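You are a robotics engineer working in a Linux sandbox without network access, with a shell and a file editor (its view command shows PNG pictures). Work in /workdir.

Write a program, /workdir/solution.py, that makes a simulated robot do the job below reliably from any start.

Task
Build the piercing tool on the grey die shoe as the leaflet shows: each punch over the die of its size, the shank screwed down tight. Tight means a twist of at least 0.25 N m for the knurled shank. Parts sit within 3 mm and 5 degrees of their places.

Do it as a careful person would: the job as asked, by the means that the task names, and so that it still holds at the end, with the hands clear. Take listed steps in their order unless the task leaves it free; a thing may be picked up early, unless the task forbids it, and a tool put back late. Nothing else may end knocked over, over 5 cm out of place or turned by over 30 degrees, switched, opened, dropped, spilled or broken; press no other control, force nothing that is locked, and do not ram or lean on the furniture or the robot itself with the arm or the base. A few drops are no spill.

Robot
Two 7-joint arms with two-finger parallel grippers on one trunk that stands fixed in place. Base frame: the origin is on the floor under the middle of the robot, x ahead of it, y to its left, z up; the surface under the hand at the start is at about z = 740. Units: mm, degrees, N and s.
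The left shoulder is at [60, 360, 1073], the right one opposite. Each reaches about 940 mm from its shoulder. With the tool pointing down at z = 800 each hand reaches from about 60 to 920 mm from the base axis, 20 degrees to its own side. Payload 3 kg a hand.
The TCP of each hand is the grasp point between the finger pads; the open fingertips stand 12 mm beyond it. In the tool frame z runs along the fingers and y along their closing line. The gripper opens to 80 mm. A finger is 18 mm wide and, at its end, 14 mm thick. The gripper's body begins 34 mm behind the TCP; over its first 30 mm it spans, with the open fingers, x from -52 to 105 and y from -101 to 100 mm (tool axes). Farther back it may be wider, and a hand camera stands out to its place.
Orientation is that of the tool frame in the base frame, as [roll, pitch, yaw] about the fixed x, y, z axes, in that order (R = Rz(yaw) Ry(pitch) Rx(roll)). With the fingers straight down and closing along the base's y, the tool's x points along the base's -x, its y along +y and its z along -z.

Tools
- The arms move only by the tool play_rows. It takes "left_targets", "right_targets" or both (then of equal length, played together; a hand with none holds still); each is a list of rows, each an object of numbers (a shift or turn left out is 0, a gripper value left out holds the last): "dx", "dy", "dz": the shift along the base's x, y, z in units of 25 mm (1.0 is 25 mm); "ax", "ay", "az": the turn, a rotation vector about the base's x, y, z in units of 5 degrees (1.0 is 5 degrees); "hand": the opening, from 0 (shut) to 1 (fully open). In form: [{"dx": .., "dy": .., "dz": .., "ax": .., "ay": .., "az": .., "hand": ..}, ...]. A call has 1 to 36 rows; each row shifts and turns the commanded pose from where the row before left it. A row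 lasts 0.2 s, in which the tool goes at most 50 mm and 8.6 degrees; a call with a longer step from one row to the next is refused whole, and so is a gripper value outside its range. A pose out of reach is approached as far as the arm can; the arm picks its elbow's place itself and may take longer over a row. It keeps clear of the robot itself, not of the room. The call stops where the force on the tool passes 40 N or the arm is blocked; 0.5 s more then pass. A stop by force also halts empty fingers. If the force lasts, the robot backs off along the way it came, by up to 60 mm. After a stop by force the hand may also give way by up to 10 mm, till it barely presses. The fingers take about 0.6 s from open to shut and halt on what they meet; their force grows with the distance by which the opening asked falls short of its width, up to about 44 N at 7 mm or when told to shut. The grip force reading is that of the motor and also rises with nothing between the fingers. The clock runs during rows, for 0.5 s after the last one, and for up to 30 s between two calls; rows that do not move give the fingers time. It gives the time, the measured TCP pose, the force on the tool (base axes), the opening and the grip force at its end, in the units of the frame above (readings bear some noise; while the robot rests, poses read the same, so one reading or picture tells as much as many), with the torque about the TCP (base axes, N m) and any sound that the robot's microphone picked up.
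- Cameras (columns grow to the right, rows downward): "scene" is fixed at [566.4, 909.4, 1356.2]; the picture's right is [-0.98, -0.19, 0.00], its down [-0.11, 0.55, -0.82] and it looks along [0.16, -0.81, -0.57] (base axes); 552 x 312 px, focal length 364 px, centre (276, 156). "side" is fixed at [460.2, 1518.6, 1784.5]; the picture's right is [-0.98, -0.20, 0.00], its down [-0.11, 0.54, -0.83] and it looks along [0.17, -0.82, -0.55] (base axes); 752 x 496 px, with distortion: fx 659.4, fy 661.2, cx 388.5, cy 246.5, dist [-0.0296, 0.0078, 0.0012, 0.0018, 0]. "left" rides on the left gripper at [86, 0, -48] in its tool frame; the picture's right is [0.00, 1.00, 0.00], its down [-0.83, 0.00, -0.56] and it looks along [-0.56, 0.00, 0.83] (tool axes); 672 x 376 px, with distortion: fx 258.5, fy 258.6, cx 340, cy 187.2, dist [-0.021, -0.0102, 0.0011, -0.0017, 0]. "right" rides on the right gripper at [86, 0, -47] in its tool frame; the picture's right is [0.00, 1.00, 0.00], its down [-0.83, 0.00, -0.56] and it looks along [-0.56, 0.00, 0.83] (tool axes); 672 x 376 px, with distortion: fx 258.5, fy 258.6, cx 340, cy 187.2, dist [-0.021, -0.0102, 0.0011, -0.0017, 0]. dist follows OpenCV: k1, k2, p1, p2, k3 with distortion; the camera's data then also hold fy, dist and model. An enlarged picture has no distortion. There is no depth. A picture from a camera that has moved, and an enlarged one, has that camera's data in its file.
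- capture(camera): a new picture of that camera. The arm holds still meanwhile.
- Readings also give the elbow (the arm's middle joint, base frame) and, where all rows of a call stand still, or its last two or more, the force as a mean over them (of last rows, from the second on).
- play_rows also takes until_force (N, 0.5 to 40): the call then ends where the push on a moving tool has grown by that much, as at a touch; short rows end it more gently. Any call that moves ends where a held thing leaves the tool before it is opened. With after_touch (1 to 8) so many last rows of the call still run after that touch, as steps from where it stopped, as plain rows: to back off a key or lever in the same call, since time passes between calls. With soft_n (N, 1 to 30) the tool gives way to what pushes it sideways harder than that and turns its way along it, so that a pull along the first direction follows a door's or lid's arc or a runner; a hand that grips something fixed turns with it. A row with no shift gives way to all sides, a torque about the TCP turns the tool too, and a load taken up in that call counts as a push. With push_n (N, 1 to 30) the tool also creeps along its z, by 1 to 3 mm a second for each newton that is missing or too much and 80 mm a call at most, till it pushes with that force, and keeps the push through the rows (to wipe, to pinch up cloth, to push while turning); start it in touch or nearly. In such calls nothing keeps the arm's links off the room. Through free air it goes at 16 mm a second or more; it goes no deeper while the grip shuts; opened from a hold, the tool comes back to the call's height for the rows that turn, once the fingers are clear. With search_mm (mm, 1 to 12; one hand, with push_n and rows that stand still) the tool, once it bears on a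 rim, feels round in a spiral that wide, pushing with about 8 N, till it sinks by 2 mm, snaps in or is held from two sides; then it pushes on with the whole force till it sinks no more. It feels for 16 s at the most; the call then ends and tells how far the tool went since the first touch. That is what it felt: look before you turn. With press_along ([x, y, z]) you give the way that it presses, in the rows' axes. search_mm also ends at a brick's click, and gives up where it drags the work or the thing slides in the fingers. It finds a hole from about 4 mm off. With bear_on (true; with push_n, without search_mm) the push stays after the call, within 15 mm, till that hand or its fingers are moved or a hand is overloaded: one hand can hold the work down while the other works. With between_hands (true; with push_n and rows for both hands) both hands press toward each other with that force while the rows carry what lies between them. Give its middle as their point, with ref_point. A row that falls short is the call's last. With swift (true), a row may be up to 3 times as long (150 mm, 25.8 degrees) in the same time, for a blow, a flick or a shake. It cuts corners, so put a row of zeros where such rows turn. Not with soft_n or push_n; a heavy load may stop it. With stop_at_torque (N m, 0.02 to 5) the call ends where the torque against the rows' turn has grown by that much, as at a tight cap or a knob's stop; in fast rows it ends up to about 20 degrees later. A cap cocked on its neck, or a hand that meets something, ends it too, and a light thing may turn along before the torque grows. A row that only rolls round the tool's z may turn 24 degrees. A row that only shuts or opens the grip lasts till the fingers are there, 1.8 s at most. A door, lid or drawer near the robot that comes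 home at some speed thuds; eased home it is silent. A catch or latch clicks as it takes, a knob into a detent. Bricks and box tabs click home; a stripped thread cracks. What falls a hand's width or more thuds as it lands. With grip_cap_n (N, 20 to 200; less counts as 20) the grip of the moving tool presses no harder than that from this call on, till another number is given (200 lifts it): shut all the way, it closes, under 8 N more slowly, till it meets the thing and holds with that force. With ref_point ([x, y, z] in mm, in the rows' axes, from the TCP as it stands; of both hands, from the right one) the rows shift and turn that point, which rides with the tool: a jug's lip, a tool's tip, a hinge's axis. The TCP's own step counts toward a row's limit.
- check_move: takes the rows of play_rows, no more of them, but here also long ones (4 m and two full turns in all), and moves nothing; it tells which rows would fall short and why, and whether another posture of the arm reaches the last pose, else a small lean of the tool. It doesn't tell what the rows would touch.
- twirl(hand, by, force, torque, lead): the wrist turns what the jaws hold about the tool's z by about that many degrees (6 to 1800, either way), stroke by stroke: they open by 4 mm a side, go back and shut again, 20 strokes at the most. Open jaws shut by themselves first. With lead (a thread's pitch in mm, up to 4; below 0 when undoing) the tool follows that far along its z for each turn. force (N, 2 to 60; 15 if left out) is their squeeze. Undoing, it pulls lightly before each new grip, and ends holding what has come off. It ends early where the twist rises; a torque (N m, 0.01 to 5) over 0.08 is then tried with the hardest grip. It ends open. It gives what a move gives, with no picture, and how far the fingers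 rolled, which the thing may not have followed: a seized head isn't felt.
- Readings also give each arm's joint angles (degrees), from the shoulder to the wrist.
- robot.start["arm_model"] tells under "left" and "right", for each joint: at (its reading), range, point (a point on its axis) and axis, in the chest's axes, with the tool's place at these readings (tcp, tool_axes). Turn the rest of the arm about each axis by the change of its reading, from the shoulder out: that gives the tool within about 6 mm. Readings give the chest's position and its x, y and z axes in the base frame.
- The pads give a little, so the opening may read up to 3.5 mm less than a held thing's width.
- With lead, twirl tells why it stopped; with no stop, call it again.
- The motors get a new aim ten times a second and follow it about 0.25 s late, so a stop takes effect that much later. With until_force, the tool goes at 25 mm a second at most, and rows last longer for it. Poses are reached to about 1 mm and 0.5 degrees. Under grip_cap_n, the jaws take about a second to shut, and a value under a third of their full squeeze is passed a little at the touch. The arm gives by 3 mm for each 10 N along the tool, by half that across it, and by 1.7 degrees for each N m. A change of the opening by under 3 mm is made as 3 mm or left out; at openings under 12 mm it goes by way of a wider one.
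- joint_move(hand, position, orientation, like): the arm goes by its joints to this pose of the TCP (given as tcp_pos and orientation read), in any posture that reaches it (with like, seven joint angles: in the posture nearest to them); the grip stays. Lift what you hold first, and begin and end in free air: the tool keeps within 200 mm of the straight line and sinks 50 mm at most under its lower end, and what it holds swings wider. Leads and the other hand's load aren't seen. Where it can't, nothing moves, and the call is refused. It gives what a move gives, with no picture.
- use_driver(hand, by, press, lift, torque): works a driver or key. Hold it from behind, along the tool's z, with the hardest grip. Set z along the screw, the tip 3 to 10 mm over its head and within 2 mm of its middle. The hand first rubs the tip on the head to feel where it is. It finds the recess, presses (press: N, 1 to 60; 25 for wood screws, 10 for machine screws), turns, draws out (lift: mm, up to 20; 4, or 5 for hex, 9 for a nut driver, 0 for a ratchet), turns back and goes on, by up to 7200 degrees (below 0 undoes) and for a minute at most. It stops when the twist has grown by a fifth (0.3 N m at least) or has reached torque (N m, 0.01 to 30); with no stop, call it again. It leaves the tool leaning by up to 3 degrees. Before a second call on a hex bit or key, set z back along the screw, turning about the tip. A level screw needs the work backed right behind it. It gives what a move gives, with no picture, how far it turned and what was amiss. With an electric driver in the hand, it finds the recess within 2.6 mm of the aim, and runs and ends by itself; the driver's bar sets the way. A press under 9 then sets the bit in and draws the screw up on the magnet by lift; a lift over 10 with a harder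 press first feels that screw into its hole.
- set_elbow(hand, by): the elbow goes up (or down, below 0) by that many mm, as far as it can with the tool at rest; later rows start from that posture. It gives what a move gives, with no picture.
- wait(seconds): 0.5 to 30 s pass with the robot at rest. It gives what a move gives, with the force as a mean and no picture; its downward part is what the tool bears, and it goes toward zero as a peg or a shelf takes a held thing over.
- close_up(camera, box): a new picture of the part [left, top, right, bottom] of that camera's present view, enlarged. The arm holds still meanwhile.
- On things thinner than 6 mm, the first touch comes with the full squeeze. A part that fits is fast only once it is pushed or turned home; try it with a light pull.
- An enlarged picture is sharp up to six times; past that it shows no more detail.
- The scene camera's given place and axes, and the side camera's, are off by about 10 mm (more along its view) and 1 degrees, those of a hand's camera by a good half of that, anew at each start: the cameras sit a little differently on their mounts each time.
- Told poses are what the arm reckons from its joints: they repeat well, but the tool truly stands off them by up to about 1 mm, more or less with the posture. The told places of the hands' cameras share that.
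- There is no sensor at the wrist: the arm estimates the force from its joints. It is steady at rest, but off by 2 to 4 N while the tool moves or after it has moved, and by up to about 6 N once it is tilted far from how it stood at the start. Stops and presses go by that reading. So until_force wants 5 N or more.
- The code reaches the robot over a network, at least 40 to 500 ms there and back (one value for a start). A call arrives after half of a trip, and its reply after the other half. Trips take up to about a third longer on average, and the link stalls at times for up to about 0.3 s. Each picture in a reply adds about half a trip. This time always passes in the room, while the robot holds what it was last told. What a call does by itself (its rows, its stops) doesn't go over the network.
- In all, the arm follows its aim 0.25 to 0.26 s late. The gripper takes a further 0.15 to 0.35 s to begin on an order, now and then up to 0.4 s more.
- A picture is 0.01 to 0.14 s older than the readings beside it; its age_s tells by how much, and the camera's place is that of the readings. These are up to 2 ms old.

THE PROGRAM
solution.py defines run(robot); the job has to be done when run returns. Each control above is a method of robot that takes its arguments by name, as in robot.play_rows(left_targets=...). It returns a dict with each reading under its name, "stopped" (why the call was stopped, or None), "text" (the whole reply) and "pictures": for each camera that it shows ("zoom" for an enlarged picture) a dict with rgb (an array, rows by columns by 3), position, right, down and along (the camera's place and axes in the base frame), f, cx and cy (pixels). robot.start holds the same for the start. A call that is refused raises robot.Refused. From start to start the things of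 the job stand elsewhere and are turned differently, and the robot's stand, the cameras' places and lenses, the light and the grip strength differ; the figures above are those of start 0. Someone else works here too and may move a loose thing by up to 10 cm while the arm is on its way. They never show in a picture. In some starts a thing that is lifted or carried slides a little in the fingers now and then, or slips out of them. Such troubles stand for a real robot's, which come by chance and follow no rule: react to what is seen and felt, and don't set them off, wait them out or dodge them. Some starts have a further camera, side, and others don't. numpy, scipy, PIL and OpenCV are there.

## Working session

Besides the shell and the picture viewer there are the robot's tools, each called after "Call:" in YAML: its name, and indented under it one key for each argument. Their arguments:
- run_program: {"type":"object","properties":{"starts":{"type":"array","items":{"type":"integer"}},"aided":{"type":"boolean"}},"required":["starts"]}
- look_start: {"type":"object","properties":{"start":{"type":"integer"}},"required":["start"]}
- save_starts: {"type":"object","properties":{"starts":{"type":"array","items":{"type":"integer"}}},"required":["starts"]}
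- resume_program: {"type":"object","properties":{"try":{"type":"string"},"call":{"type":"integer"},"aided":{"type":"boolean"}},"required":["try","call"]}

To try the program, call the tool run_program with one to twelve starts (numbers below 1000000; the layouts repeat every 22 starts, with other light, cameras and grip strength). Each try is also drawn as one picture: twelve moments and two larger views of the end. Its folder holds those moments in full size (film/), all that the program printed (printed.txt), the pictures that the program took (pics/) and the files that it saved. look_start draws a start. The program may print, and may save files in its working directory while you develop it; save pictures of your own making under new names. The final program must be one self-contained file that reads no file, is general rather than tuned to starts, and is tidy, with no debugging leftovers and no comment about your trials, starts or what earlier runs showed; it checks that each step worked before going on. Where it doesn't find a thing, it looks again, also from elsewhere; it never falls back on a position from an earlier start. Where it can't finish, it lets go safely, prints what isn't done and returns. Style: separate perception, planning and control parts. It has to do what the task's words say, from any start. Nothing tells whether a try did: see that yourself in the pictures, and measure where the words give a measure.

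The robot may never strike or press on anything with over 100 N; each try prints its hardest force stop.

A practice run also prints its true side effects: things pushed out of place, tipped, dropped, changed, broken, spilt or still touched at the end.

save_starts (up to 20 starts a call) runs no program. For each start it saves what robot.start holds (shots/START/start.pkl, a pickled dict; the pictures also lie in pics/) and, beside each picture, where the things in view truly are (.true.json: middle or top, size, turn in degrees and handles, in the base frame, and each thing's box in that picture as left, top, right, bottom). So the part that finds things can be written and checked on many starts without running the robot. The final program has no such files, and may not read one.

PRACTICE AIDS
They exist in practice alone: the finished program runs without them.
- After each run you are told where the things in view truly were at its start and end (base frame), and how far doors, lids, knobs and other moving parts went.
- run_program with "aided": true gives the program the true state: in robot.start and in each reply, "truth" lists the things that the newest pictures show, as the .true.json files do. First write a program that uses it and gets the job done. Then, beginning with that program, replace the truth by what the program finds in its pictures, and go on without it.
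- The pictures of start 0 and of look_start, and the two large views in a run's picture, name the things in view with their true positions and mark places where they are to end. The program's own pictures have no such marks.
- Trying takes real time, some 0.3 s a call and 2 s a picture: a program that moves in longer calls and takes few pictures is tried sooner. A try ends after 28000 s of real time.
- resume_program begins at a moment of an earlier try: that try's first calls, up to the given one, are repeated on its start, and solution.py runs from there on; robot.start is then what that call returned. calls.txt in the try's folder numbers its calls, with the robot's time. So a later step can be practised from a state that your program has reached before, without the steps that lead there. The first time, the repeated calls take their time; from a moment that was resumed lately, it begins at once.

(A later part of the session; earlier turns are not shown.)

```bash
cd /workdir && cat src/g_task.py; cat dev/debug.py; cat dev/exp.sh dev/exp_head.py
```

```text
# ----------------------------------------------------------------------------------------------
# The job
# ----------------------------------------------------------------------------------------------

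ATTEMPTS = 5
LOOKOUTS = [("left", (640, 280, 1020)), ("right", (640, -150, 1020)), ("left", (700, 100, 1000)),
            ("right", (660, -330, 1000)), ("left", (660, 470, 1000))]
PARKING = (680, 520, 1000)
FAR_VIEWS = [(40, 0, 210), (-60, 0, 210), (-170, 0, 210), (0, 0, 330), (-150, 25, 230), (-185, 40, 220)]
NEAR_VIEWS = [(-180, 35, 130), (-150, 42, 130), (-180, 0, 110), (0, 0, 110)]


@dataclass
class Hold:
    """A part in a hand."""
    arm: Arm
    thing: Thing
    pose: np.ndarray    # in the tool's frame
    home: Berth

    @property
    def kind(self):
        return self.thing.kind

    @property
    def firm(self):
        return self.arm.grips(self.kind.width)

    def over(self, berth):
        """The height of the part over its place in the berth."""
        return (self.arm.pose @ self.pose)[2, 3] - berth.pose[2, 3]


class Job:
    def __init__(self, robot):
        link = Link(robot)
        self.arms = {side: Arm(link, side) for side in ("left", "right")}
        self.eyes = {arm: Eye(robot, arm) for arm in self.arms.values()}
        self.bench = Bench()
        self.sightings = []
        self.delivered = {}
        self.to_do = [f"fit the {step.kind.name}" for step in LEAFLET] + ["tighten the shank"]

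    def build(self):
        self.survey()
        for step in LEAFLET:
            self.persist(self.fit, step)
        self.persist(self.tighten)

    def persist(self, action, *arguments):
        for attempt in range(1, ATTEMPTS + 1):
            try:
                action(*arguments)
                self.to_do.pop(0)
                return
            except Trouble as trouble:
                if attempt == ATTEMPTS:
                    raise
                print(f"Trying again to {self.to_do[0]}: {trouble}.")

    # Getting about

    def ceiling(self, below_tcp=15):
        return self.bench.skyline() + 20 + below_tcp

    def park(self, arm):
        place = np.multiply(PARKING, [1, arm.reach.sign, 1])
        if np.linalg.norm(arm.pose[:3, 3] - place) > 20:
            arm.travel(arm.reach.stance(place, 0, 0), self.ceiling() + 40)

    def make_room_for(self, arm):
        for other in self.arms.values():
            if other is not arm:
                self.park(other)

    def look_out(self, side, position):
        """Takes a camera to a lookout and gives its eye."""
        arm = self.arms[side]
        self.make_room_for(arm)
        arm.travel(frame(position, attitude(0, 0)), self.ceiling() + 40, opening=FULL_OPENING)
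        eye = self.eyes[arm]
        eye.wood = wood_tone(eye.wide())
        return eye

    # Surveying

    def survey(self):
        """Finds the shoe, learns the cameras' mounts from it and finds the parts."""
        self.find_shoe()
        for views in (FAR_VIEWS, NEAR_VIEWS):
            for arm in self.arms.values():
                self.sight_shoe(arm, views)
            self.bench.forget_loose_parts()
            self.search()

    def find_shoe(self):
        for side, position in LOOKOUTS:
            eye = self.look_out(side, position)
            if any(self.note_shoe(eye, rough) for rough in spot(eye.wide(), SHOE, TABLE_HEIGHT)):
                return
        raise Trouble("the die shoe is nowhere to be seen")

    def note_shoe(self, eye, rough):
        """Takes a picture of the shoe and lets it improve the shoe's pose and the cameras' mounts."""
        first = all(sighting.side != eye.side for sighting in self.sightings)
        view = eye.close(SHOE.shape, rough, 30 if first else 14)
        match = fit_either_way(view, SHOE, rough, 24 if first else 10, self.bench.screens(but=self.bench.shoe), lift=6)
        if match.score < SHOE.sure:
            return False
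        self.sightings.append(sighting_of(eye.side, view, match))
        self.bench.shoe.pose, mounts = calibrate(self.sightings)
        for each in self.eyes.values():
            each.mount = mounts[each.side]
        return True

    def sight_shoe(self, arm, views):
        self.make_room_for(arm)
        eye, shoe = self.eyes[arm], self.bench.shoe
        for twist, tilt, distance in views:
            top = apply(shoe.pose, [0, 0, SHOE.shape.height])
            tool = eye.viewpoint(top, arm.reach.stance(top, twist, tilt)[:3, :3], distance)
            if arm.reach.strain(tool) + crowding(tool, FULL_OPENING, self.bench, self.bench.obstacles()) < 15:
                arm.travel(tool, self.ceiling(), opening=FULL_OPENING)
                self.note_shoe(eye, shoe.pose)

    def search(self):
        """Looks from one place after another till nothing is missing."""
        for side, position in LOOKOUTS:
            if self.bench.missing():
                look_round(self.look_out(side, position), self.bench)

    # Fitting a part

    def fit(self, step):
        berth = self.bench.berth(step)
        if step not in self.delivered:
            self.delivered[step] = self.deliver(step.kind, berth)
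        hold = self.delivered[step]
        proud = self.press(hold.arm, step.kind, berth) if step.pressed else 0
        if proud > 1.5:
            raise Trouble(f"the {step.kind.name} stands {proud:.1f} mm too high")
        if not self.sits(hold.arm, hold.thing, berth):
            raise Trouble(f"the {step.kind.name} is not seen at its place")
        hold.thing.pose, hold.thing.fitted = berth.pose, True

    def deliver(self, kind, berth):
        """Fetches a part of this kind and lets go of it in the berth."""
        if any(thing.kind is kind for thing in self.bench.missing()):
            self.search()
        things = [thing for thing in self.bench.known() if thing.kind is kind and not thing.fitted]
        if not things:
            raise Trouble(f"the {kind.name} is nowhere to be seen")
        hold = self.take(plan_grasp(self.arms.values(), things, berth, self.bench))
        try:
            self.place(hold, berth)
        except Trouble:
            if hold.firm:
                self.place(hold, hold.home)
                hold.thing.pose = hold.home.pose
            raise
        return hold

    def take(self, grasp):
        arm, thing, kind = grasp.arm, grasp.thing, grasp.thing.kind
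        eye, others = self.eyes[arm], self.bench.screens(but=thing)
        above = kind.shape.height - kind.grip + finger_drop(grasp.tool) + 10
        self.make_room_for(arm)
        arm.travel(raised(grasp.tool, above), self.ceiling(), opening=grasp.opening)
        pose = look_again(eye, thing, 6, others)
        if pose is None:
            self.lose(arm, thing)
            raise Trouble(f"the {kind.name} is not where it was")
        tool = pose @ inverse(thing.pose) @ grasp.tool
        thing.pose = pose
        arm.settle(raised(tool, above), within=0.6)
        arm.move(tool, pace=5, until_force=14)
        arm.settle(tool, within=0.5)
        arm.grip(kind.width)
        hold = Hold(arm, thing, inverse(arm.pose) @ pose, self.bench.home(thing))
        if not hold.firm:
            arm.set_jaws(grasp.opening)
            self.lose(arm, thing)
            raise Trouble(f"the jaws did not close on the {kind.name}")
        pose = look_again(eye, thing, 2, others)
        if pose is not None:
            hold.pose = inverse(eye.tool) @ pose
        thing.pose = None
        arm.move(raised(arm.pose, 26), pace=7)
        return hold

    def lose(self, arm, thing):
        """Backs off and looks for a part that is not where it was thought to be."""
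        thing.pose = None
        arm.move(raised(arm.pose, max(0, self.bench.level + 220 - arm.height)), opening=FULL_OPENING)
        look_round(self.eyes[arm], self.bench)

    def place(self, hold, berth):
        for attempts_left in (2, 1, 0):
            try:
                self.bring(hold, berth)
                self.insert(hold, berth)
                return
            except Trouble as trouble:
                if not attempts_left or not hold.firm:
                    raise
                print(f"Aiming again: {trouble}.")
                hold.arm.move(raised(hold.arm.pose, max(0, berth.depth + 9 - hold.over(berth))), pace=7)

    def bring(self, hold, berth):
        """Carries the part to just over its berth."""
        arm, kind = hold.arm, hold.kind
        for _ in range(3):
            _, planned = plan_placing(arm.reach, kind, hold.pose, berth, self.bench, self.bench.obstacles())
            if planned is None:
                raise Trouble(f"the {kind.name} cannot be brought to its place as it is held")
            arm.travel(raised(planned, berth.depth + 12), self.ceiling(max(15, kind.grip)))
            goal = planned @ hold.pose
            self.check_hold(hold)
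            tool = goal @ inverse(hold.pose)
            if max(gap_between(tool, planned)) < 5:
                break
        if berth.guide is not None:
            tool = shifted(tool, offset_of_mouth(self.eyes[arm], berth, hold, self.bench))
        arm.settle(raised(tool, berth.depth + 2.5))

    def check_hold(self, hold):
        """Checks that the part is still in the hand, and notes how it sits there now."""
        if not hold.firm:
            raise Trouble(f"the {hold.kind.name} slipped out of the fingers")
        view = self.eyes[hold.arm].close(hold.kind.shape, hold.arm.pose @ hold.pose, 14)
        match = fit_held(view, hold.kind, hold.pose)
        if match.score > hold.kind.sure:
            hold.pose = inverse(view.tool) @ match.pose

    def insert(self, hold, berth):
        """Takes the part in as far as the fingers can, and lets go."""
        arm, kind = hold.arm, hold.kind
        seated = raised(arm.pose, -hold.over(berth))
        lowest = lowest_hold(berth, seated)[2, 3] - seated[2, 3]
        on_rim = berth.depth - 1.2 if berth.depth > 5 else berth.depth + 2
        force = light = max(6.0, arm.reading("ft_force")[2] + 5)
        arm.push(light)
        if hold.over(berth) > on_rim:
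            arm.feel_for_hole(light + 2, 3)
        if hold.over(berth) > on_rim:
            raise Trouble(f"the {kind.name} does not find its way in")
        while hold.over(berth) > lowest + 1.2 and force < kind.force + light:
            before = hold.over(berth)
            if before > lowest + 12:
                straight = frame(berth.mouth, seated[:3, :3]) @ frame(-apply(inverse(arm.pose), berth.mouth))
                arm.lower(straight, before - lowest - 3)
            arm.push(force)
            force += 6 * (before - hold.over(berth) < 3)
        if berth.screw:
            arm.screw_on(berth.screw, light)
        arm.push(1)
        arm.set_jaws(kind.width + RELEASE)

    def press(self, arm, kind, berth):
        """Presses the part home with the shut fingertips; tells how far it stands too high."""
        top = apply(berth.pose, [0, 0, kind.shape.height])
        tool = frame(top, arm.pose[:3, :3]) @ frame(-lowest_edge(arm.pose))
        arm.move(raised(arm.pose, max(0, tool[2, 3] + 24 - arm.height)), pace=10)
        arm.move(raised(tool, 20), opening=0)
        arm.settle(raised(tool, 14), within=0.6)
        for force in range(10, int(kind.force) + 1, 10):
            arm.push(force, arm.height - tool[2, 3])
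            if arm.height < tool[2, 3] + 0.6:
                break
        if arm.height > tool[2, 3] + 4:
            arm.feel_for_hole(10, 3)
            arm.push(10)
        proud = arm.height - tool[2, 3]
        arm.push(1)
        return proud

    def sits(self, arm, thing, berth):
        """Rises and looks whether the part sits in its berth."""
        kind = thing.kind
        top = apply(berth.pose, [0, 0, kind.shape.height])
        arm.move(raised(arm.pose, max(0, max(top[2] + 50, berth.mouth[2] + 30) - arm.height)), pace=15)
        arm.set_jaws(min(FULL_OPENING, kind.width + 36))
        view = self.eyes[arm].close(kind.shape, berth.pose, 10)
        match = fit_resting(view, kind, berth.pose, 3, self.bench.screens(but=thing))
        shift, spin = gap_between(match.pose, berth.pose)
        return match.score > kind.sure and shift < 3 and (spin < 4 or kind.shape.round)

    # Tightening the shank

    def tighten(self):
        """Runs the shank down by its spigot, feels that it is down and wrings it by its knurl."""
        shank = next(thing for thing in self.bench.parts if thing.kind is SHANK)
        seat = Berth(raised(self.bench.berth(LEAFLET[-1]).pose, -THREAD_TRAVEL))
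        point = apply(shank.pose, [0, 0, SHANK.grip])
        arm = max(self.arms.values(), key=lambda arm: arm.reach.spare(arm.reach.stance(point, 0, 0)))
        self.reach_round(arm, shank, arm.reach.stance(point, -45, 0), SHANK.width)
        if not any(arm.twirl(900, 0.3) for _ in range(3)):
            raise Trouble("the shank turns without end")
        proud = self.press(arm, SHANK, seat)
        shank.pose = raised(seat.pose, proud * (proud > 2.8))
        if proud > 2.8:
            raise Trouble(f"the shank stands {proud:.1f} mm too high")
        tools = [seat.pose @ frame([0, 0, KNURL_GRIP], attitude(heading, 0)) for heading in (10, 190)]
        self.reach_round(arm, shank, min(tools, key=arm.reach.strain), KNURL_WIDTH)
        torque = arm.wring(KNURL_WIDTH, 0.42)
        if torque < TIGHT + 0.1:
            raise Trouble(f"the shank took only {torque:.2f} N m")
        if not self.sits(arm, shank, seat):
            raise Trouble("the shank is not seen screwed down")
        print(f"The shank is tightened with {torque:.2f} N m.")

    def reach_round(self, arm, shank, tool, width):
        """Puts the open jaws round the shank where it is that wide."""
        above = apply(shank.pose, [0, 0, SHANK.shape.height])[2] + FINGERTIP + 10 - tool[2, 3]
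        self.make_room_for(arm)
        arm.travel(raised(tool, above), self.ceiling(), opening=width + 14)
        pose = look_again(self.eyes[arm], shank, 3, self.bench.screens(but=shank))
        if pose is None:
            raise Trouble("the shank is not seen in its hole")
        tool = shifted(tool, (pose - shank.pose)[:3, 3])
        arm.settle(raised(tool, above))
        arm.move(tool, pace=5, until_force=14)
        arm.settle(tool)

    def clear(self):
        for arm in self.arms.values():
            self.park(arm)


def run(robot):
    job = Job(robot)
    try:
        job.build()
    except Trouble as trouble:
        print(f"Stopped: {trouble}. Not done: {', '.join(job.to_do)}.")
    else:
        print("The piercing tool is built and its shank is tight.")
    job.clear()


# ---- development logging
import hashlib, pickle, copy, sys, builtins
_F = open('log.txt', 'w')
def print(*a):
    builtins.print(*a, file=_F); _F.flush()
    if not (isinstance(a[0], str) and '#' in a[0][:9]): builtins.print(*a)
np.set_printoptions(suppress=True, linewidth=200, precision=2)
LOG = []; DBG = {}
def _t(): return f"{DBG['link'].readings['time']:6.1f} #{DBG['n']}"
def _wrap(owner, name, after):
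    old = getattr(owner, name) if not isinstance(owner, dict) else owner[name]
    def new(*a, **k):
        r = old(*a, **k); after(r, *a, **k); return r
    if isinstance(owner, dict): owner[name] = new
    else: setattr(owner, name, new)
def _st(arm): 
    T = arm.pose
    return f"{arm.side[0]} {T[:3,3]} h{heading_of(T):.0f} t{math.degrees(math.asin(T[2,0])):.1f} r{math.degrees(math.asin(T[2,1])):.1f} F{arm.reading('ft_force')} w{arm.width}"
def _truth(kind, pose):
    key = kind.name.split()[-2:] if 'spring' not in kind.name else ['spring']
    c = apply(pose, [0, 0, kind.shape.height / 2])
    ts = [t for t in DBG.get('truth', []) if all(k in t['name'] for k in kind.name.split()[-3:])]
    if not ts: return ''
    t = min(ts, key=lambda t: np.linalg.norm(c - t['centre']))
    return f" err{c - t['centre']} tilt{t['tilt']}"
def _rec(tag, view, kind, rough, m, others):
    v = copy.copy(view); v._slopes = {}; h = hashlib.md5(view.rgb.tobytes()).hexdigest(); v.rgb = None
    LOG.append(dict(tag=tag, n=DBG['n'], md5=h, view=v.__dict__ | {'screens': [(b.pose, [(type(s).__name__, s.__dict__) for s in b.solids]) for b in view.screens]},
                    kind=kind.name, rough=rough, pose=m.pose, score=m.score, truth=DBG.get('truth'),
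                    others=[(b.pose, [(type(s).__name__, s.__dict__) for s in b.solids]) for b in others]))
    print(_t(), f"  {tag} {kind.name} {m.score:.2f} n{m.count} {m.pose[:3,3]} d{m.pose[:3,3]-rough[:3,3]} y{yaw_of(m.pose):.1f} l{lean_of(m.pose):.1f}" + _truth(kind, m.pose))
_wrap(globals(), 'fit_resting', lambda r, view, kind, rough, reach, others=(), *a, **k: _rec('fit', view, kind, rough, r, others))
_wrap(globals(), 'face_likeness', lambda r, *a: print(_t(), f'     tint {r:.2f}'))
for _name in DEBUG_FITS if 'DEBUG_FITS' in globals() else []: pass
if 'find_guide' in globals(): _wrap(globals(), 'find_guide', lambda r, view, thing, others: _rec('guide', view, thing.kind, thing.pose, r, others))
if 'fit_held' in globals(): _wrap(globals(), 'fit_held', lambda r, view, kind, held, *a, **k: _rec('held', view, kind, view.tool @ held, r, []))
_wrap(globals(), 'calibrate', lambda r, s: print(_t(), '  cal', r[0][:3, 3], f'{yaw_of(r[0]):.2f}', *[np.r_[m[:3, 3], turn_vector(m[:3, :3])] for m in r[1].values()]))
_wrap(globals(), 'plan_grasp', lambda g, *a: print(_t(), f"PLAN {g.thing.kind.name} {g.arm.side} cost {g.cost:.0f} twist {g.arm.reach.twist(g.tool):.0f} tilt {math.degrees(math.asin(g.tool[2,0])):.0f} at {g.tool[:3,3]}"))
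_wrap(Arm, 'push', lambda r, arm, force, *a, **k: print(_t(), f'  push {force:.0f}', _st(arm)))
_wrap(Arm, 'feel_for_hole', lambda r, arm, *a: print(_t(), '  FEEL', _st(arm), arm.link.readings['stopped']))
_wrap(Arm, 'settle', lambda r, arm, target, **k: print(_t(), '  settle', _st(arm), 'off', arm.pose[:3, 3] - target[:3, 3]))
_wrap(Arm, 'travel', lambda r, arm, *a, **k: print(_t(), '  travel', _st(arm), arm.reading('joint angles').round().astype(int)))
_wrap(Arm, 'twirl', lambda r, arm, *a, **k: print(_t(), '  twirl', r, arm.link.readings['fingers rolled'], _st(arm)))
_wrap(Arm, 'wring', lambda r, arm, *a: print(_t(), f'  wring {r:.2f}', _st(arm)))
_wrap(Arm, 'screw_on', lambda r, arm, *a: print(_t(), f'  screw', _st(arm)))
_wrap(Arm, 'lower', lambda r, arm, *a: print(_t(), '  lower', _st(arm)))
_wrap(Job, 'press', lambda r, *a: print(_t(), f'  proud {r:.1f}'))
_wrap(Job, 'take', lambda r, job, g: print(_t(), '  took', _st(g.arm), 'grip', g.arm.reading('grip_force'), 'held', (r if isinstance(r, np.ndarray) else r.pose)[:3, 3]))
_wrap(Link, '__init__', lambda r, link, robot: DBG.update(link=link))
STATES = {}
_wrap(Job, '__init__', lambda r, job, robot: DBG.update(job=job, start={k: v for k, v in robot.start.items() if k != 'truth'} | {'pictures': {c: {k: v for k, v in p.items() if k != 'rgb'} for c, p in robot.start.get('pictures', {}).items()}}))
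_wrap(Arm, 'grip', lambda r, arm, *a: print(_t(), '  grip', _st(arm), arm.reading('grip_force'), 'M', arm.reading('moment')))
def _dump():
    job = DBG.get('job')
    if job is None: return
    b = job.bench
    STATES[DBG['n']] = dict(todo=len(job.to_do), parts=[(t.pose, t.fitted) for t in b.parts], shoe=b.shoe.pose, rack=b.rack.pose, holder=b.holder,
                            eyes={e.side: (e.mount, e.wood, e.on_tool) for e in job.eyes.values()})
class _Spy:
    def __init__(s, robot): s.r = robot; s.start = robot.start; s.Refused = robot.Refused
    def __getattr__(s, name):
        def call(**k):
            _dump(); DBG['n'] += 1; r = getattr(s.r, name)(**k)
            if r.get('truth') is not None and r.get('pictures'): DBG['truth'] = r['truth']
            ex = [l[:200] for l in r['text'].split('\n') if not l.startswith(('left_', 'right_', 'chest', 'time', 'left joints', 'right joints', 'stops so far', 'fingers rolled', 'strokes'))]
            if name == 'play_rows' and any(row.get('az') == -0.2 for rows in k.values() if isinstance(rows, list) for row in rows if isinstance(row, dict)): print(_t(), '     M', r['left_moment'], r['right_moment'], r['left_orientation'][2], r['right_orientation'][2])
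            if ex and name not in ('capture', 'close_up'): print(_t(), '  !', ex)
            return r
        return call
_run = run
def run(robot):
    DBG['n'] = 0
    try: _run(_Spy(robot))
    finally:
        pickle.dump(LOG, open('log.pkl', 'wb')); pickle.dump((DBG.get('start'), STATES), open('states.pkl', 'wb'))
        sys.stdout.flush()
#!/bin/bash
# dev/exp.sh RUN CALL file.py -> solution.py = src + debug + state of that try at that call + experiment's trial(job, robot)
cd /workdir; cat src/*.py dev/debug.py > solution.py
python3 - "$1" "$2" >> solution.py <<'P'
import pickle,sys,base64,zlib
start,S=pickle.load(open(f'runs/{sys.argv[1]}/states.pkl','rb')); n=int(sys.argv[2])
print(f"CALL={n}\nSTATE={base64.b64encode(zlib.compress(pickle.dumps((start,S[min(n,max(S))]))))!r}")
P
cat dev/exp_head.py "$3" >> solution.py; python3 -c "import ast;ast.parse(open('solution.py').read())"
import base64, zlib
def restore(robot):
    start, st = pickle.loads(zlib.decompress(base64.b64decode(STATE)))
    for p in start['pictures'].values(): p['rgb'] = np.full((376, 672, 3), 100, np.uint8)
    spy = _Spy(robot); spy.start = start; DBG['n'] = CALL
    job = Job(spy); b = job.bench
    for t, (pose, fitted) in zip(b.parts, st['parts']): t.pose, t.fitted = pose, fitted
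    b.shoe.pose, b.rack.pose, b.holder = st['shoe'], st['rack'], st['holder']
    for e in job.eyes.values(): e.mount, e.wood, e.on_tool = st['eyes'][e.side]
    job.to_do = job.to_do[-st['todo']:]
    job.arms['left'].play([STILL])
    return job, spy
def go_on(job, count=99):
    try:
        for step in LEAFLET[12 - len(job.to_do):][:count]: job.persist(job.fit, step)
        if count == 99: job.persist(job.tighten); job.clear()
    except Trouble as t: print('STOPPED', t)
def tr(spy, *names, cam='left'):
    r = spy.capture(camera=cam)
    print('    ', [(t['name'][-11:], t['centre'], t['yaw'], t['tilt']) for t in r['truth'] if any(n in t['name'] for n in names)])
def say(tag, arm): print(tag, _t(), _st(arm), 'g', arm.reading('grip_force'))
def part(job, kind, i=0): return [t for t in job.bench.parts if t.kind is kind][i]
def run(robot):
    try: trial(*restore(robot))
    finally:
        pickle.dump(LOG, open('log.pkl', 'wb')); pickle.dump((DBG.get('start'), STATES), open('states.pkl', 'wb'))
```

```bash
cd /workdir && cat src_v1/*.py dev/debug.py > solution.py && python3 -c "import ast;ast.parse(open('solution.py').read())"
```

```text
(no output)
```

Call:
run_program:
  starts: [22,23,24,25,26,27,28,29,30,31,34,56]
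  aided: true

```text
start 22: the program crashed; ended at 0 s after 0 calls; force stops 0; side effects: none; picture: runs/028_start22/film.png
truly, at the start (base frame, mm): stripper plate middle [631.0, 409.0, 747.0], turned -70.0 degrees; top plate middle [730.0, 270.0, 748.0], turned -89.0 degrees; guide pillar middle [820.0, -60.0, 790.0], turned -90.0 degrees; small die button middle [712.0, 111.0, 748.0], turned -68.0 degrees; blue die spring middle [838.0, 308.0, 756.0], turned -67.0 degrees; small punch middle [820.0, -160.0, 777.0], turned -90.0 degrees; guide pillar middle [820.0, -110.0, 790.0], turned -90.0 degrees; large die button middle [723.0, -19.0, 748.0], turned -93.0 degrees; blue die spring middle [852.0, 361.0, 756.0], turned -76.0 degrees; large punch middle [820.0, -210.0, 777.0], turned -90.0 degrees; knurled shank middle [700.0, -180.0, 772.0], turned -90.0 degrees
truly, at the end (base frame, mm): stripper plate middle [631.0, 409.0, 747.0], turned -70.0 degrees; top plate middle [730.0, 270.0, 748.0], turned -89.0 degrees; guide pillar middle [820.0, -60.0, 790.0], turned -90.0 degrees; small die button middle [712.0, 111.0, 748.0], turned -68.0 degrees; blue die spring middle [838.0, 308.0, 756.0], turned -67.0 degrees; small punch middle [820.0, -160.0, 777.0], turned -90.0 degrees; guide pillar middle [820.0, -110.0, 790.0], turned -90.0 degrees; large die button middle [723.0, -19.0, 748.0], turned -93.0 degrees; blue die spring middle [852.0, 361.0, 756.0], turned -76.0 degrees; large punch middle [820.0, -210.0, 777.0], turned -90.0 degrees; knurled shank middle [700.0, -180.0, 772.0], turned -90.0 degrees
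Traceback (most recent call last):
  File "solution.py", line 1569, in <module>
    _wrap(globals(), 'fit_resting', lambda r, view, kind, rough, reach, others=(), *a, **k: _rec('fit', view, kind, rough, r, others))
    ~~~~~^^^^^^^^^^^^^^^^^^^^^^^^^^^^^^^^^^^^^^^^^^^^^^^^^^^^^^^^^^^^^^^^^^^^^^^^^^^^^^^^^^^^^^^^^^^^^^^^^^^^^^^^^^^^^^^^^^^^^^^^^^^^^
  File "solution.py", line 1548, in _wrap
    old = getattr(owner, name) if not isinstance(owner, dict) else owner[name]
                                                                   ~~~~~^^^^^^
KeyError: 'fit_resting'

start 23: the program crashed; ended at 0 s after 0 calls; force stops 0; side effects: none; picture: runs/028_start23/film.png
truly, at the start (base frame, mm): stripper plate middle [617.0, 305.0, 747.0], turned -89.0 degrees; top plate middle [690.0, 331.0, 748.0], turned -88.0 degrees; guide pillar middle [820.0, -60.0, 790.0], turned -90.0 degrees; small die button middle [627.0, -33.0, 748.0], turned -118.0 degrees; blue die spring middle [742.0, 226.0, 756.0], turned -111.0 degrees; small punch middle [820.0, -160.0, 777.0], turned -90.0 degrees; guide pillar middle [820.0, -110.0, 790.0], turned -90.0 degrees; large die button middle [676.0, 32.0, 748.0], turned -117.0 degrees; blue die spring middle [856.0, 270.0, 756.0], turned -112.0 degrees; large punch middle [820.0, -210.0, 777.0], turned -90.0 degrees; knurled shank middle [700.0, -180.0, 772.0], turned -90.0 degrees
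truly, at the end (base frame, mm): stripper plate middle [617.0, 305.0, 747.0], turned -89.0 degrees; top plate middle [690.0, 331.0, 748.0], turned -88.0 degrees; guide pillar middle [820.0, -60.0, 790.0], turned -90.0 degrees; small die button middle [627.0, -33.0, 748.0], turned -118.0 degrees; blue die spring middle [742.0, 226.0, 756.0], turned -111.0 degrees; small punch middle [820.0, -160.0, 777.0], turned -90.0 degrees; guide pillar middle [820.0, -110.0, 790.0], turned -90.0 degrees; large die button middle [676.0, 32.0, 748.0], turned -117.0 degrees; blue die spring middle [856.0, 270.0, 756.0], turned -112.0 degrees; large punch middle [820.0, -210.0, 777.0], turned -90.0 degrees; knurled shank middle [700.0, -180.0, 772.0], turned -90.0 degrees
Traceback (most recent call last):
  File "solution.py", line 1569, in <module>
    _wrap(globals(), 'fit_resting', lambda r, view, kind, rough, reach, others=(), *a, **k: _rec('fit', view, kind, rough, r, others))
    ~~~~~^^^^^^^^^^^^^^^^^^^^^^^^^^^^^^^^^^^^^^^^^^^^^^^^^^^^^^^^^^^^^^^^^^^^^^^^^^^^^^^^^^^^^^^^^^^^^^^^^^^^^^^^^^^^^^^^^^^^^^^^^^^^^
  File "solution.py", line 1548, in _wrap
    old = getattr(owner, name) if not isinstance(owner, dict) else owner[name]
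                                                                   ~~~~~^^^^^^
KeyError: 'fit_resting'

start 24: the program crashed; ended at 0 s after 0 calls; force stops 0; side effects: none; picture: runs/028_start24/film.png
truly, at the start (base frame, mm): stripper plate middle [674.0, 290.0, 747.0], turned -78.0 degrees; top plate middle [778.0, 421.0, 748.0], turned -90.0 degrees; guide pillar middle [820.0, -60.0, 790.0], turned -90.0 degrees; small die button middle [702.0, -32.0, 748.0], turned -100.0 degrees; blue die spring middle [746.0, 230.0, 756.0], turned -112.0 degrees; small punch middle [820.0, -160.0, 777.0], turned -90.0 degrees; guide pillar middle [820.0, -110.0, 790.0], turned -90.0 degrees; large die button middle [639.0, -108.0, 748.0], turned -100.0 degrees; blue die spring middle [855.0, 375.0, 756.0], turned -75.0 degrees; large punch middle [820.0, -210.0, 777.0], turned -90.0 degrees; knurled shank middle [700.0, -180.0, 772.0], turned -90.0 degrees
truly, at the end (base frame, mm): stripper plate middle [674.0, 290.0, 747.0], turned -78.0 degrees; top plate middle [778.0, 421.0, 748.0], turned -90.0 degrees; guide pillar middle [820.0, -60.0, 790.0], turned -90.0 degrees; small die button middle [702.0, -32.0, 748.0], turned -100.0 degrees; blue die spring middle [746.0, 230.0, 756.0], turned -112.0 degrees; small punch middle [820.0, -160.0, 777.0], turned -90.0 degrees; guide pillar middle [820.0, -110.0, 790.0], turned -90.0 degrees; large die button middle [639.0, -108.0, 748.0], turned -100.0 degrees; blue die spring middle [855.0, 375.0, 756.0], turned -75.0 degrees; large punch middle [820.0, -210.0, 777.0], turned -90.0 degrees; knurled shank middle [700.0, -180.0, 772.0], turned -90.0 degrees
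Traceback (most recent call last):
  File "solution.py", line 1569, in <module>
    _wrap(globals(), 'fit_resting', lambda r, view, kind, rough, reach, others=(), *a, **k: _rec('fit', view, kind, rough, r, others))
    ~~~~~^^^^^^^^^^^^^^^^^^^^^^^^^^^^^^^^^^^^^^^^^^^^^^^^^^^^^^^^^^^^^^^^^^^^^^^^^^^^^^^^^^^^^^^^^^^^^^^^^^^^^^^^^^^^^^^^^^^^^^^^^^^^^
  File "solution.py", line 1548, in _wrap
    old = getattr(owner, name) if not isinstance(owner, dict) else owner[name]
                                                                   ~~~~~^^^^^^
KeyError: 'fit_resting'

start 25: the program crashed; ended at 0 s after 0 calls; force stops 0; side effects: none; picture: runs/028_start25/film.png
truly, at the start (base frame, mm): stripper plate middle [617.0, 345.0, 747.0], turned -68.0 degrees; top plate middle [729.0, 333.0, 748.0], turned -112.0 degrees; guide pillar middle [820.0, -60.0, 790.0], turned -90.0 degrees; small die button middle [721.0, 55.0, 748.0], turned -84.0 degrees; blue die spring middle [865.0, 316.0, 756.0], turned -56.0 degrees; small punch middle [820.0, -160.0, 777.0], turned -90.0 degrees; guide pillar middle [820.0, -110.0, 790.0], turned -90.0 degrees; large die button middle [698.0, -15.0, 748.0], turned -90.0 degrees; blue die spring middle [823.0, 434.0, 756.0], turned -64.0 degrees; large punch middle [820.0, -210.0, 777.0], turned -90.0 degrees; knurled shank middle [700.0, -180.0, 772.0], turned -90.0 degrees
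truly, at the end (base frame, mm): stripper plate middle [617.0, 345.0, 747.0], turned -68.0 degrees; top plate middle [729.0, 333.0, 748.0], turned -112.0 degrees; guide pillar middle [820.0, -60.0, 790.0], turned -90.0 degrees; small die button middle [721.0, 55.0, 748.0], turned -84.0 degrees; blue die spring middle [865.0, 316.0, 756.0], turned -56.0 degrees; small punch middle [820.0, -160.0, 777.0], turned -90.0 degrees; guide pillar middle [820.0, -110.0, 790.0], turned -90.0 degrees; large die button middle [698.0, -15.0, 748.0], turned -90.0 degrees; blue die spring middle [823.0, 434.0, 756.0], turned -64.0 degrees; large punch middle [820.0, -210.0, 777.0], turned -90.0 degrees; knurled shank middle [700.0, -180.0, 772.0], turned -90.0 degrees
Traceback (most recent call last):
  File "solution.py", line 1569, in <module>
    _wrap(globals(), 'fit_resting', lambda r, view, kind, rough, reach, others=(), *a, **k: _rec('fit', view, kind, rough, r, others))
    ~~~~~^^^^^^^^^^^^^^^^^^^^^^^^^^^^^^^^^^^^^^^^^^^^^^^^^^^^^^^^^^^^^^^^^^^^^^^^^^^^^^^^^^^^^^^^^^^^^^^^^^^^^^^^^^^^^^^^^^^^^^^^^^^^^
  File "solution.py", line 1548, in _wrap
    old = getattr(owner, name) if not isinstance(owner, dict) else owner[name]
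                                                                   ~~~~~^^^^^^
KeyError: 'fit_resting'

start 26: the program crashed; ended at 0 s after 0 calls; force stops 0; side effects: none; picture: runs/028_start26/film.png
truly, at the start (base frame, mm): stripper plate middle [671.0, 412.0, 747.0], turned -111.0 degrees; top plate middle [766.0, 322.0, 748.0], turned -89.0 degrees; guide pillar middle [820.0, -60.0, 790.0], turned -90.0 degrees; small die button middle [631.0, 78.0, 748.0], turned -90.0 degrees; blue die spring middle [848.0, 302.0, 756.0], turned -108.0 degrees; small punch middle [820.0, -160.0, 777.0], turned -90.0 degrees; guide pillar middle [820.0, -110.0, 790.0], turned -90.0 degrees; large die button middle [724.0, 26.0, 748.0], turned -95.0 degrees; blue die spring middle [857.0, 429.0, 756.0], turned -112.0 degrees; large punch middle [820.0, -210.0, 777.0], turned -90.0 degrees; knurled shank middle [700.0, -180.0, 772.0], turned -90.0 degrees
truly, at the end (base frame, mm): stripper plate middle [671.0, 412.0, 747.0], turned -111.0 degrees; top plate middle [766.0, 322.0, 748.0], turned -89.0 degrees; guide pillar middle [820.0, -60.0, 790.0], turned -90.0 degrees; small die button middle [631.0, 78.0, 748.0], turned -90.0 degrees; blue die spring middle [848.0, 302.0, 756.0], turned -108.0 degrees; small punch middle [820.0, -160.0, 777.0], turned -90.0 degrees; guide pillar middle [820.0, -110.0, 790.0], turned -90.0 degrees; large die button middle [724.0, 26.0, 748.0], turned -95.0 degrees; blue die spring middle [857.0, 429.0, 756.0], turned -112.0 degrees; large punch middle [820.0, -210.0, 777.0], turned -90.0 degrees; knurled shank middle [700.0, -180.0, 772.0], turned -90.0 degrees
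Traceback (most recent call last):
  File "solution.py", line 1569, in <module>
    _wrap(globals(), 'fit_resting', lambda r, view, kind, rough, reach, others=(), *a, **k: _rec('fit', view, kind, rough, r, others))
    ~~~~~^^^^^^^^^^^^^^^^^^^^^^^^^^^^^^^^^^^^^^^^^^^^^^^^^^^^^^^^^^^^^^^^^^^^^^^^^^^^^^^^^^^^^^^^^^^^^^^^^^^^^^^^^^^^^^^^^^^^^^^^^^^^^
  File "solution.py", line 1548, in _wrap
    old = getattr(owner, name) if not isinstance(owner, dict) else owner[name]
                                                                   ~~~~~^^^^^^
KeyError: 'fit_resting'

start 27: the program crashed; ended at 0 s after 0 calls; force stops 0; side effects: none; picture: runs/028_start27/film.png
truly, at the start (base frame, mm): stripper plate middle [675.0, 410.0, 747.0], turned -80.0 degrees; top plate middle [702.0, 250.0, 748.0], turned -57.0 degrees; guide pillar middle [820.0, -60.0, 790.0], turned -90.0 degrees; small die button middle [613.0, -23.0, 748.0], turned -102.0 degrees; blue die spring middle [827.0, 318.0, 756.0], turned -75.0 degrees; small punch middle [820.0, -160.0, 777.0], turned -90.0 degrees; guide pillar middle [820.0, -110.0, 790.0], turned -90.0 degrees; large die button middle [585.0, 22.0, 748.0], turned -96.0 degrees; blue die spring middle [750.0, 441.0, 756.0], turned -112.0 degrees; large punch middle [820.0, -210.0, 777.0], turned -90.0 degrees; knurled shank middle [700.0, -180.0, 772.0], turned -90.0 degrees
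truly, at the end (base frame, mm): stripper plate middle [675.0, 410.0, 747.0], turned -80.0 degrees; top plate middle [702.0, 250.0, 748.0], turned -57.0 degrees; guide pillar middle [820.0, -60.0, 790.0], turned -90.0 degrees; small die button middle [613.0, -23.0, 748.0], turned -102.0 degrees; blue die spring middle [827.0, 318.0, 756.0], turned -75.0 degrees; small punch middle [820.0, -160.0, 777.0], turned -90.0 degrees; guide pillar middle [820.0, -110.0, 790.0], turned -90.0 degrees; large die button middle [585.0, 22.0, 748.0], turned -96.0 degrees; blue die spring middle [750.0, 441.0, 756.0], turned -112.0 degrees; large punch middle [820.0, -210.0, 777.0], turned -90.0 degrees; knurled shank middle [700.0, -180.0, 772.0], turned -90.0 degrees
Traceback (most recent call last):
  File "solution.py", line 1569, in <module>
    _wrap(globals(), 'fit_resting', lambda r, view, kind, rough, reach, others=(), *a, **k: _rec('fit', view, kind, rough, r, others))
    ~~~~~^^^^^^^^^^^^^^^^^^^^^^^^^^^^^^^^^^^^^^^^^^^^^^^^^^^^^^^^^^^^^^^^^^^^^^^^^^^^^^^^^^^^^^^^^^^^^^^^^^^^^^^^^^^^^^^^^^^^^^^^^^^^^
  File "solution.py", line 1548, in _wrap
    old = getattr(owner, name) if not isinstance(owner, dict) else owner[name]
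                                                                   ~~~~~^^^^^^
KeyError: 'fit_resting'

start 28: the program crashed; ended at 0 s after 0 calls; force stops 0; side effects: none; picture: runs/028_start28/film.png
truly, at the start (base frame, mm): stripper plate middle [670.0, 391.0, 747.0], turned -71.0 degrees; top plate middle [771.0, 313.0, 748.0], turned -90.0 degrees; guide pillar middle [820.0, -60.0, 790.0], turned -90.0 degrees; small die button middle [663.0, -88.0, 748.0], turned -124.0 degrees; blue die spring middle [845.0, 270.0, 756.0], turned -54.0 degrees; small punch middle [820.0, -160.0, 777.0], turned -90.0 degrees; guide pillar middle [820.0, -110.0, 790.0], turned -90.0 degrees; large die button middle [770.0, -109.0, 748.0], turned -116.0 degrees; blue die spring middle [840.0, 454.0, 756.0], turned -72.0 degrees; large punch middle [820.0, -210.0, 777.0], turned -90.0 degrees; knurled shank middle [700.0, -180.0, 772.0], turned -90.0 degrees
truly, at the end (base frame, mm): stripper plate middle [670.0, 391.0, 747.0], turned -71.0 degrees; top plate middle [771.0, 313.0, 748.0], turned -90.0 degrees; guide pillar middle [820.0, -60.0, 790.0], turned -90.0 degrees; small die button middle [663.0, -88.0, 748.0], turned -124.0 degrees; blue die spring middle [845.0, 270.0, 756.0], turned -54.0 degrees; small punch middle [820.0, -160.0, 777.0], turned -90.0 degrees; guide pillar middle [820.0, -110.0, 790.0], turned -90.0 degrees; large die button middle [770.0, -109.0, 748.0], turned -116.0 degrees; blue die spring middle [840.0, 454.0, 756.0], turned -72.0 degrees; large punch middle [820.0, -210.0, 777.0], turned -90.0 degrees; knurled shank middle [700.0, -180.0, 772.0], turned -90.0 degrees
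Traceback (most recent call last):
  File "solution.py", line 1569, in <module>
    _wrap(globals(), 'fit_resting', lambda r, view, kind, rough, reach, others=(), *a, **k: _rec('fit', view, kind, rough, r, others))
    ~~~~~^^^^^^^^^^^^^^^^^^^^^^^^^^^^^^^^^^^^^^^^^^^^^^^^^^^^^^^^^^^^^^^^^^^^^^^^^^^^^^^^^^^^^^^^^^^^^^^^^^^^^^^^^^^^^^^^^^^^^^^^^^^^^
  File "solution.py", line 1548, in _wrap
    old = getattr(owner, name) if not isinstance(owner, dict) else owner[name]
                                                                   ~~~~~^^^^^^
KeyError: 'fit_resting'

start 29: the program crashed; ended at 0 s after 0 calls; force stops 0; side effects: none; picture: runs/028_start29/film.png
truly, at the start (base frame, mm): stripper plate middle [654.0, 273.0, 747.0], turned -89.0 degrees; top plate middle [769.0, 418.0, 748.0], turned -109.0 degrees; guide pillar middle [820.0, -60.0, 790.0], turned -90.0 degrees; small die button middle [765.0, -25.0, 748.0], turned -101.0 degrees; blue die spring middle [814.0, 276.0, 756.0], turned -100.0 degrees; small punch middle [820.0, -160.0, 777.0], turned -90.0 degrees; guide pillar middle [820.0, -110.0, 790.0], turned -90.0 degrees; large die button middle [667.0, -66.0, 748.0], turned -93.0 degrees; blue die spring middle [862.0, 382.0, 756.0], turned -74.0 degrees; large punch middle [820.0, -210.0, 777.0], turned -90.0 degrees; knurled shank middle [700.0, -180.0, 772.0], turned -90.0 degrees
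truly, at the end (base frame, mm): stripper plate middle [654.0, 273.0, 747.0], turned -89.0 degrees; top plate middle [769.0, 418.0, 748.0], turned -109.0 degrees; guide pillar middle [820.0, -60.0, 790.0], turned -90.0 degrees; small die button middle [765.0, -25.0, 748.0], turned -101.0 degrees; blue die spring middle [814.0, 276.0, 756.0], turned -100.0 degrees; small punch middle [820.0, -160.0, 777.0], turned -90.0 degrees; guide pillar middle [820.0, -110.0, 790.0], turned -90.0 degrees; large die button middle [667.0, -66.0, 748.0], turned -93.0 degrees; blue die spring middle [862.0, 382.0, 756.0], turned -74.0 degrees; large punch middle [820.0, -210.0, 777.0], turned -90.0 degrees; knurled shank middle [700.0, -180.0, 772.0], turned -90.0 degrees
Traceback (most recent call last):
  File "solution.py", line 1569, in <module>
    _wrap(globals(), 'fit_resting', lambda r, view, kind, rough, reach, others=(), *a, **k: _rec('fit', view, kind, rough, r, others))
    ~~~~~^^^^^^^^^^^^^^^^^^^^^^^^^^^^^^^^^^^^^^^^^^^^^^^^^^^^^^^^^^^^^^^^^^^^^^^^^^^^^^^^^^^^^^^^^^^^^^^^^^^^^^^^^^^^^^^^^^^^^^^^^^^^^
  File "solution.py", line 1548, in _wrap
    old = getattr(owner, name) if not isinstance(owner, dict) else owner[name]
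                                                                   ~~~~~^^^^^^
KeyError: 'fit_resting'

start 30: the program crashed; ended at 0 s after 0 calls; force stops 0; side effects: none; picture: runs/028_start30/film.png
truly, at the start (base frame, mm): stripper plate middle [614.0, 370.0, 747.0], turned -79.0 degrees; top plate middle [724.0, 372.0, 748.0], turned -109.0 degrees; guide pillar middle [820.0, -60.0, 790.0], turned -90.0 degrees; small die button middle [692.0, -57.0, 748.0], turned -83.0 degrees; blue die spring middle [866.0, 316.0, 756.0], turned -71.0 degrees; small punch middle [820.0, -160.0, 777.0], turned -90.0 degrees; guide pillar middle [820.0, -110.0, 790.0], turned -90.0 degrees; large die button middle [601.0, 58.0, 748.0], turned -80.0 degrees; blue die spring middle [825.0, 429.0, 756.0], turned -84.0 degrees; large punch middle [820.0, -210.0, 777.0], turned -90.0 degrees; knurled shank middle [700.0, -180.0, 772.0], turned -90.0 degrees
truly, at the end (base frame, mm): stripper plate middle [614.0, 370.0, 747.0], turned -79.0 degrees; top plate middle [724.0, 372.0, 748.0], turned -109.0 degrees; guide pillar middle [820.0, -60.0, 790.0], turned -90.0 degrees; small die button middle [692.0, -57.0, 748.0], turned -83.0 degrees; blue die spring middle [866.0, 316.0, 756.0], turned -71.0 degrees; small punch middle [820.0, -160.0, 777.0], turned -90.0 degrees; guide pillar middle [820.0, -110.0, 790.0], turned -90.0 degrees; large die button middle [601.0, 58.0, 748.0], turned -80.0 degrees; blue die spring middle [825.0, 429.0, 756.0], turned -84.0 degrees; large punch middle [820.0, -210.0, 777.0], turned -90.0 degrees; knurled shank middle [700.0, -180.0, 772.0], turned -90.0 degrees
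Traceback (most recent call last):
  File "solution.py", line 1569, in <module>
    _wrap(globals(), 'fit_resting', lambda r, view, kind, rough, reach, others=(), *a, **k: _rec('fit', view, kind, rough, r, others))
    ~~~~~^^^^^^^^^^^^^^^^^^^^^^^^^^^^^^^^^^^^^^^^^^^^^^^^^^^^^^^^^^^^^^^^^^^^^^^^^^^^^^^^^^^^^^^^^^^^^^^^^^^^^^^^^^^^^^^^^^^^^^^^^^^^^
  File "solution.py", line 1548, in _wrap
    old = getattr(owner, name) if not isinstance(owner, dict) else owner[name]
                                                                   ~~~~~^^^^^^
KeyError: 'fit_resting'

start 31: the program crashed; ended at 0 s after 0 calls; force stops 0; side effects: none; picture: runs/028_start31/film.png
truly, at the start (base frame, mm): stripper plate middle [599.0, 324.0, 747.0], turned -91.0 degrees; top plate middle [739.0, 289.0, 748.0], turned -122.0 degrees; guide pillar middle [820.0, -60.0, 790.0], turned -90.0 degrees; small die button middle [710.0, 85.0, 748.0], turned -101.0 degrees; blue die spring middle [853.0, 305.0, 756.0], turned -126.0 degrees; small punch middle [820.0, -160.0, 777.0], turned -90.0 degrees; guide pillar middle [820.0, -110.0, 790.0], turned -90.0 degrees; large die button middle [737.0, -8.0, 748.0], turned -59.0 degrees; blue die spring middle [800.0, 429.0, 756.0], turned -64.0 degrees; large punch middle [820.0, -210.0, 777.0], turned -90.0 degrees; knurled shank middle [700.0, -180.0, 772.0], turned -90.0 degrees
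truly, at the end (base frame, mm): stripper plate middle [599.0, 324.0, 747.0], turned -91.0 degrees; top plate middle [739.0, 289.0, 748.0], turned -122.0 degrees; guide pillar middle [820.0, -60.0, 790.0], turned -90.0 degrees; small die button middle [710.0, 85.0, 748.0], turned -101.0 degrees; blue die spring middle [853.0, 305.0, 756.0], turned -126.0 degrees; small punch middle [820.0, -160.0, 777.0], turned -90.0 degrees; guide pillar middle [820.0, -110.0, 790.0], turned -90.0 degrees; large die button middle [737.0, -8.0, 748.0], turned -59.0 degrees; blue die spring middle [800.0, 429.0, 756.0], turned -64.0 degrees; large punch middle [820.0, -210.0, 777.0], turned -90.0 degrees; knurled shank middle [700.0, -180.0, 772.0], turned -90.0 degrees
Traceback (most recent call last):
  File "solution.py", line 1569, in <module>
    _wrap(globals(), 'fit_resting', lambda r, view, kind, rough, reach, others=(), *a, **k: _rec('fit', view, kind, rough, r, others))
    ~~~~~^^^^^^^^^^^^^^^^^^^^^^^^^^^^^^^^^^^^^^^^^^^^^^^^^^^^^^^^^^^^^^^^^^^^^^^^^^^^^^^^^^^^^^^^^^^^^^^^^^^^^^^^^^^^^^^^^^^^^^^^^^^^^
  File "solution.py", line 1548, in _wrap
    old = getattr(owner, name) if not isinstance(owner, dict) else owner[name]
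                                                                   ~~~~~^^^^^^
KeyError: 'fit_resting'

start 34: the program crashed; ended at 0 s after 0 calls; force stops 0; side effects: none; picture: runs/028_start34/film.png
truly, at the start (base frame, mm): stripper plate middle [648.0, 278.0, 747.0], turned -79.0 degrees; top plate middle [754.0, 203.0, 748.0], turned -77.0 degrees; guide pillar middle [820.0, -160.0, 790.0], turned -90.0 degrees; small die button middle [635.0, -11.0, 748.0], turned -123.0 degrees; blue die spring middle [843.0, 183.0, 756.0], turned -64.0 degrees; small punch middle [820.0, -260.0, 777.0], turned -90.0 degrees; guide pillar middle [820.0, -210.0, 790.0], turned -90.0 degrees; large die button middle [644.0, -57.0, 748.0], turned -110.0 degrees; blue die spring middle [921.0, 219.0, 756.0], turned -70.0 degrees; large punch middle [820.0, -310.0, 777.0], turned -90.0 degrees; knurled shank middle [700.0, -280.0, 772.0], turned -90.0 degrees
truly, at the end (base frame, mm): stripper plate middle [648.0, 278.0, 747.0], turned -79.0 degrees; top plate middle [754.0, 203.0, 748.0], turned -77.0 degrees; guide pillar middle [820.0, -160.0, 790.0], turned -90.0 degrees; small die button middle [635.0, -11.0, 748.0], turned -123.0 degrees; blue die spring middle [843.0, 183.0, 756.0], turned -64.0 degrees; small punch middle [820.0, -260.0, 777.0], turned -90.0 degrees; guide pillar middle [820.0, -210.0, 790.0], turned -90.0 degrees; large die button middle [644.0, -57.0, 748.0], turned -110.0 degrees; blue die spring middle [921.0, 219.0, 756.0], turned -70.0 degrees; large punch middle [820.0, -310.0, 777.0], turned -90.0 degrees; knurled shank middle [700.0, -280.0, 772.0], turned -90.0 degrees
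Traceback (most recent call last):
  File "solution.py", line 1569, in <module>
    _wrap(globals(), 'fit_resting', lambda r, view, kind, rough, reach, others=(), *a, **k: _rec('fit', view, kind, rough, r, others))
    ~~~~~^^^^^^^^^^^^^^^^^^^^^^^^^^^^^^^^^^^^^^^^^^^^^^^^^^^^^^^^^^^^^^^^^^^^^^^^^^^^^^^^^^^^^^^^^^^^^^^^^^^^^^^^^^^^^^^^^^^^^^^^^^^^^
  File "solution.py", line 1548, in _wrap
    old = getattr(owner, name) if not isinstance(owner, dict) else owner[name]
                                                                   ~~~~~^^^^^^
KeyError: 'fit_resting'

start 56: the program crashed; ended at 0 s after 0 calls; force stops 0; side effects: none; picture: runs/028_start56/film.png
truly, at the start (base frame, mm): stripper plate middle [648.0, 278.0, 747.0], turned -79.0 degrees; top plate middle [754.0, 203.0, 748.0], turned -77.0 degrees; guide pillar middle [820.0, -160.0, 790.0], turned -90.0 degrees; small die button middle [635.0, -11.0, 748.0], turned -123.0 degrees; blue die spring middle [843.0, 183.0, 756.0], turned -64.0 degrees; small punch middle [820.0, -260.0, 777.0], turned -90.0 degrees; guide pillar middle [820.0, -210.0, 790.0], turned -90.0 degrees; large die button middle [644.0, -57.0, 748.0], turned -110.0 degrees; blue die spring middle [921.0, 219.0, 756.0], turned -70.0 degrees; large punch middle [820.0, -310.0, 777.0], turned -90.0 degrees; knurled shank middle [700.0, -280.0, 772.0], turned -90.0 degrees
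truly, at the end (base frame, mm): stripper plate middle [648.0, 278.0, 747.0], turned -79.0 degrees; top plate middle [754.0, 203.0, 748.0], turned -77.0 degrees; guide pillar middle [820.0, -160.0, 790.0], turned -90.0 degrees; small die button middle [635.0, -11.0, 748.0], turned -123.0 degrees; blue die spring middle [843.0, 183.0, 756.0], turned -64.0 degrees; small punch middle [820.0, -260.0, 777.0], turned -90.0 degrees; guide pillar middle [820.0, -210.0, 790.0], turned -90.0 degrees; large die button middle [644.0, -57.0, 748.0], turned -110.0 degrees; blue die spring middle [921.0, 219.0, 756.0], turned -70.0 degrees; large punch middle [820.0, -310.0, 777.0], turned -90.0 degrees; knurled shank middle [700.0, -280.0, 772.0], turned -90.0 degrees
Traceback (most recent call last):
  File "solution.py", line 1569, in <module>
    _wrap(globals(), 'fit_resting', lambda r, view, kind, rough, reach, others=(), *a, **k: _rec('fit', view, kind, rough, r, others))
    ~~~~~^^^^^^^^^^^^^^^^^^^^^^^^^^^^^^^^^^^^^^^^^^^^^^^^^^^^^^^^^^^^^^^^^^^^^^^^^^^^^^^^^^^^^^^^^^^^^^^^^^^^^^^^^^^^^^^^^^^^^^^^^^^^^
  File "solution.py", line 1548, in _wrap
    old = getattr(owner, name) if not isinstance(owner, dict) else owner[name]
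                                                                   ~~~~~^^^^^^
KeyError: 'fit_resting'
```

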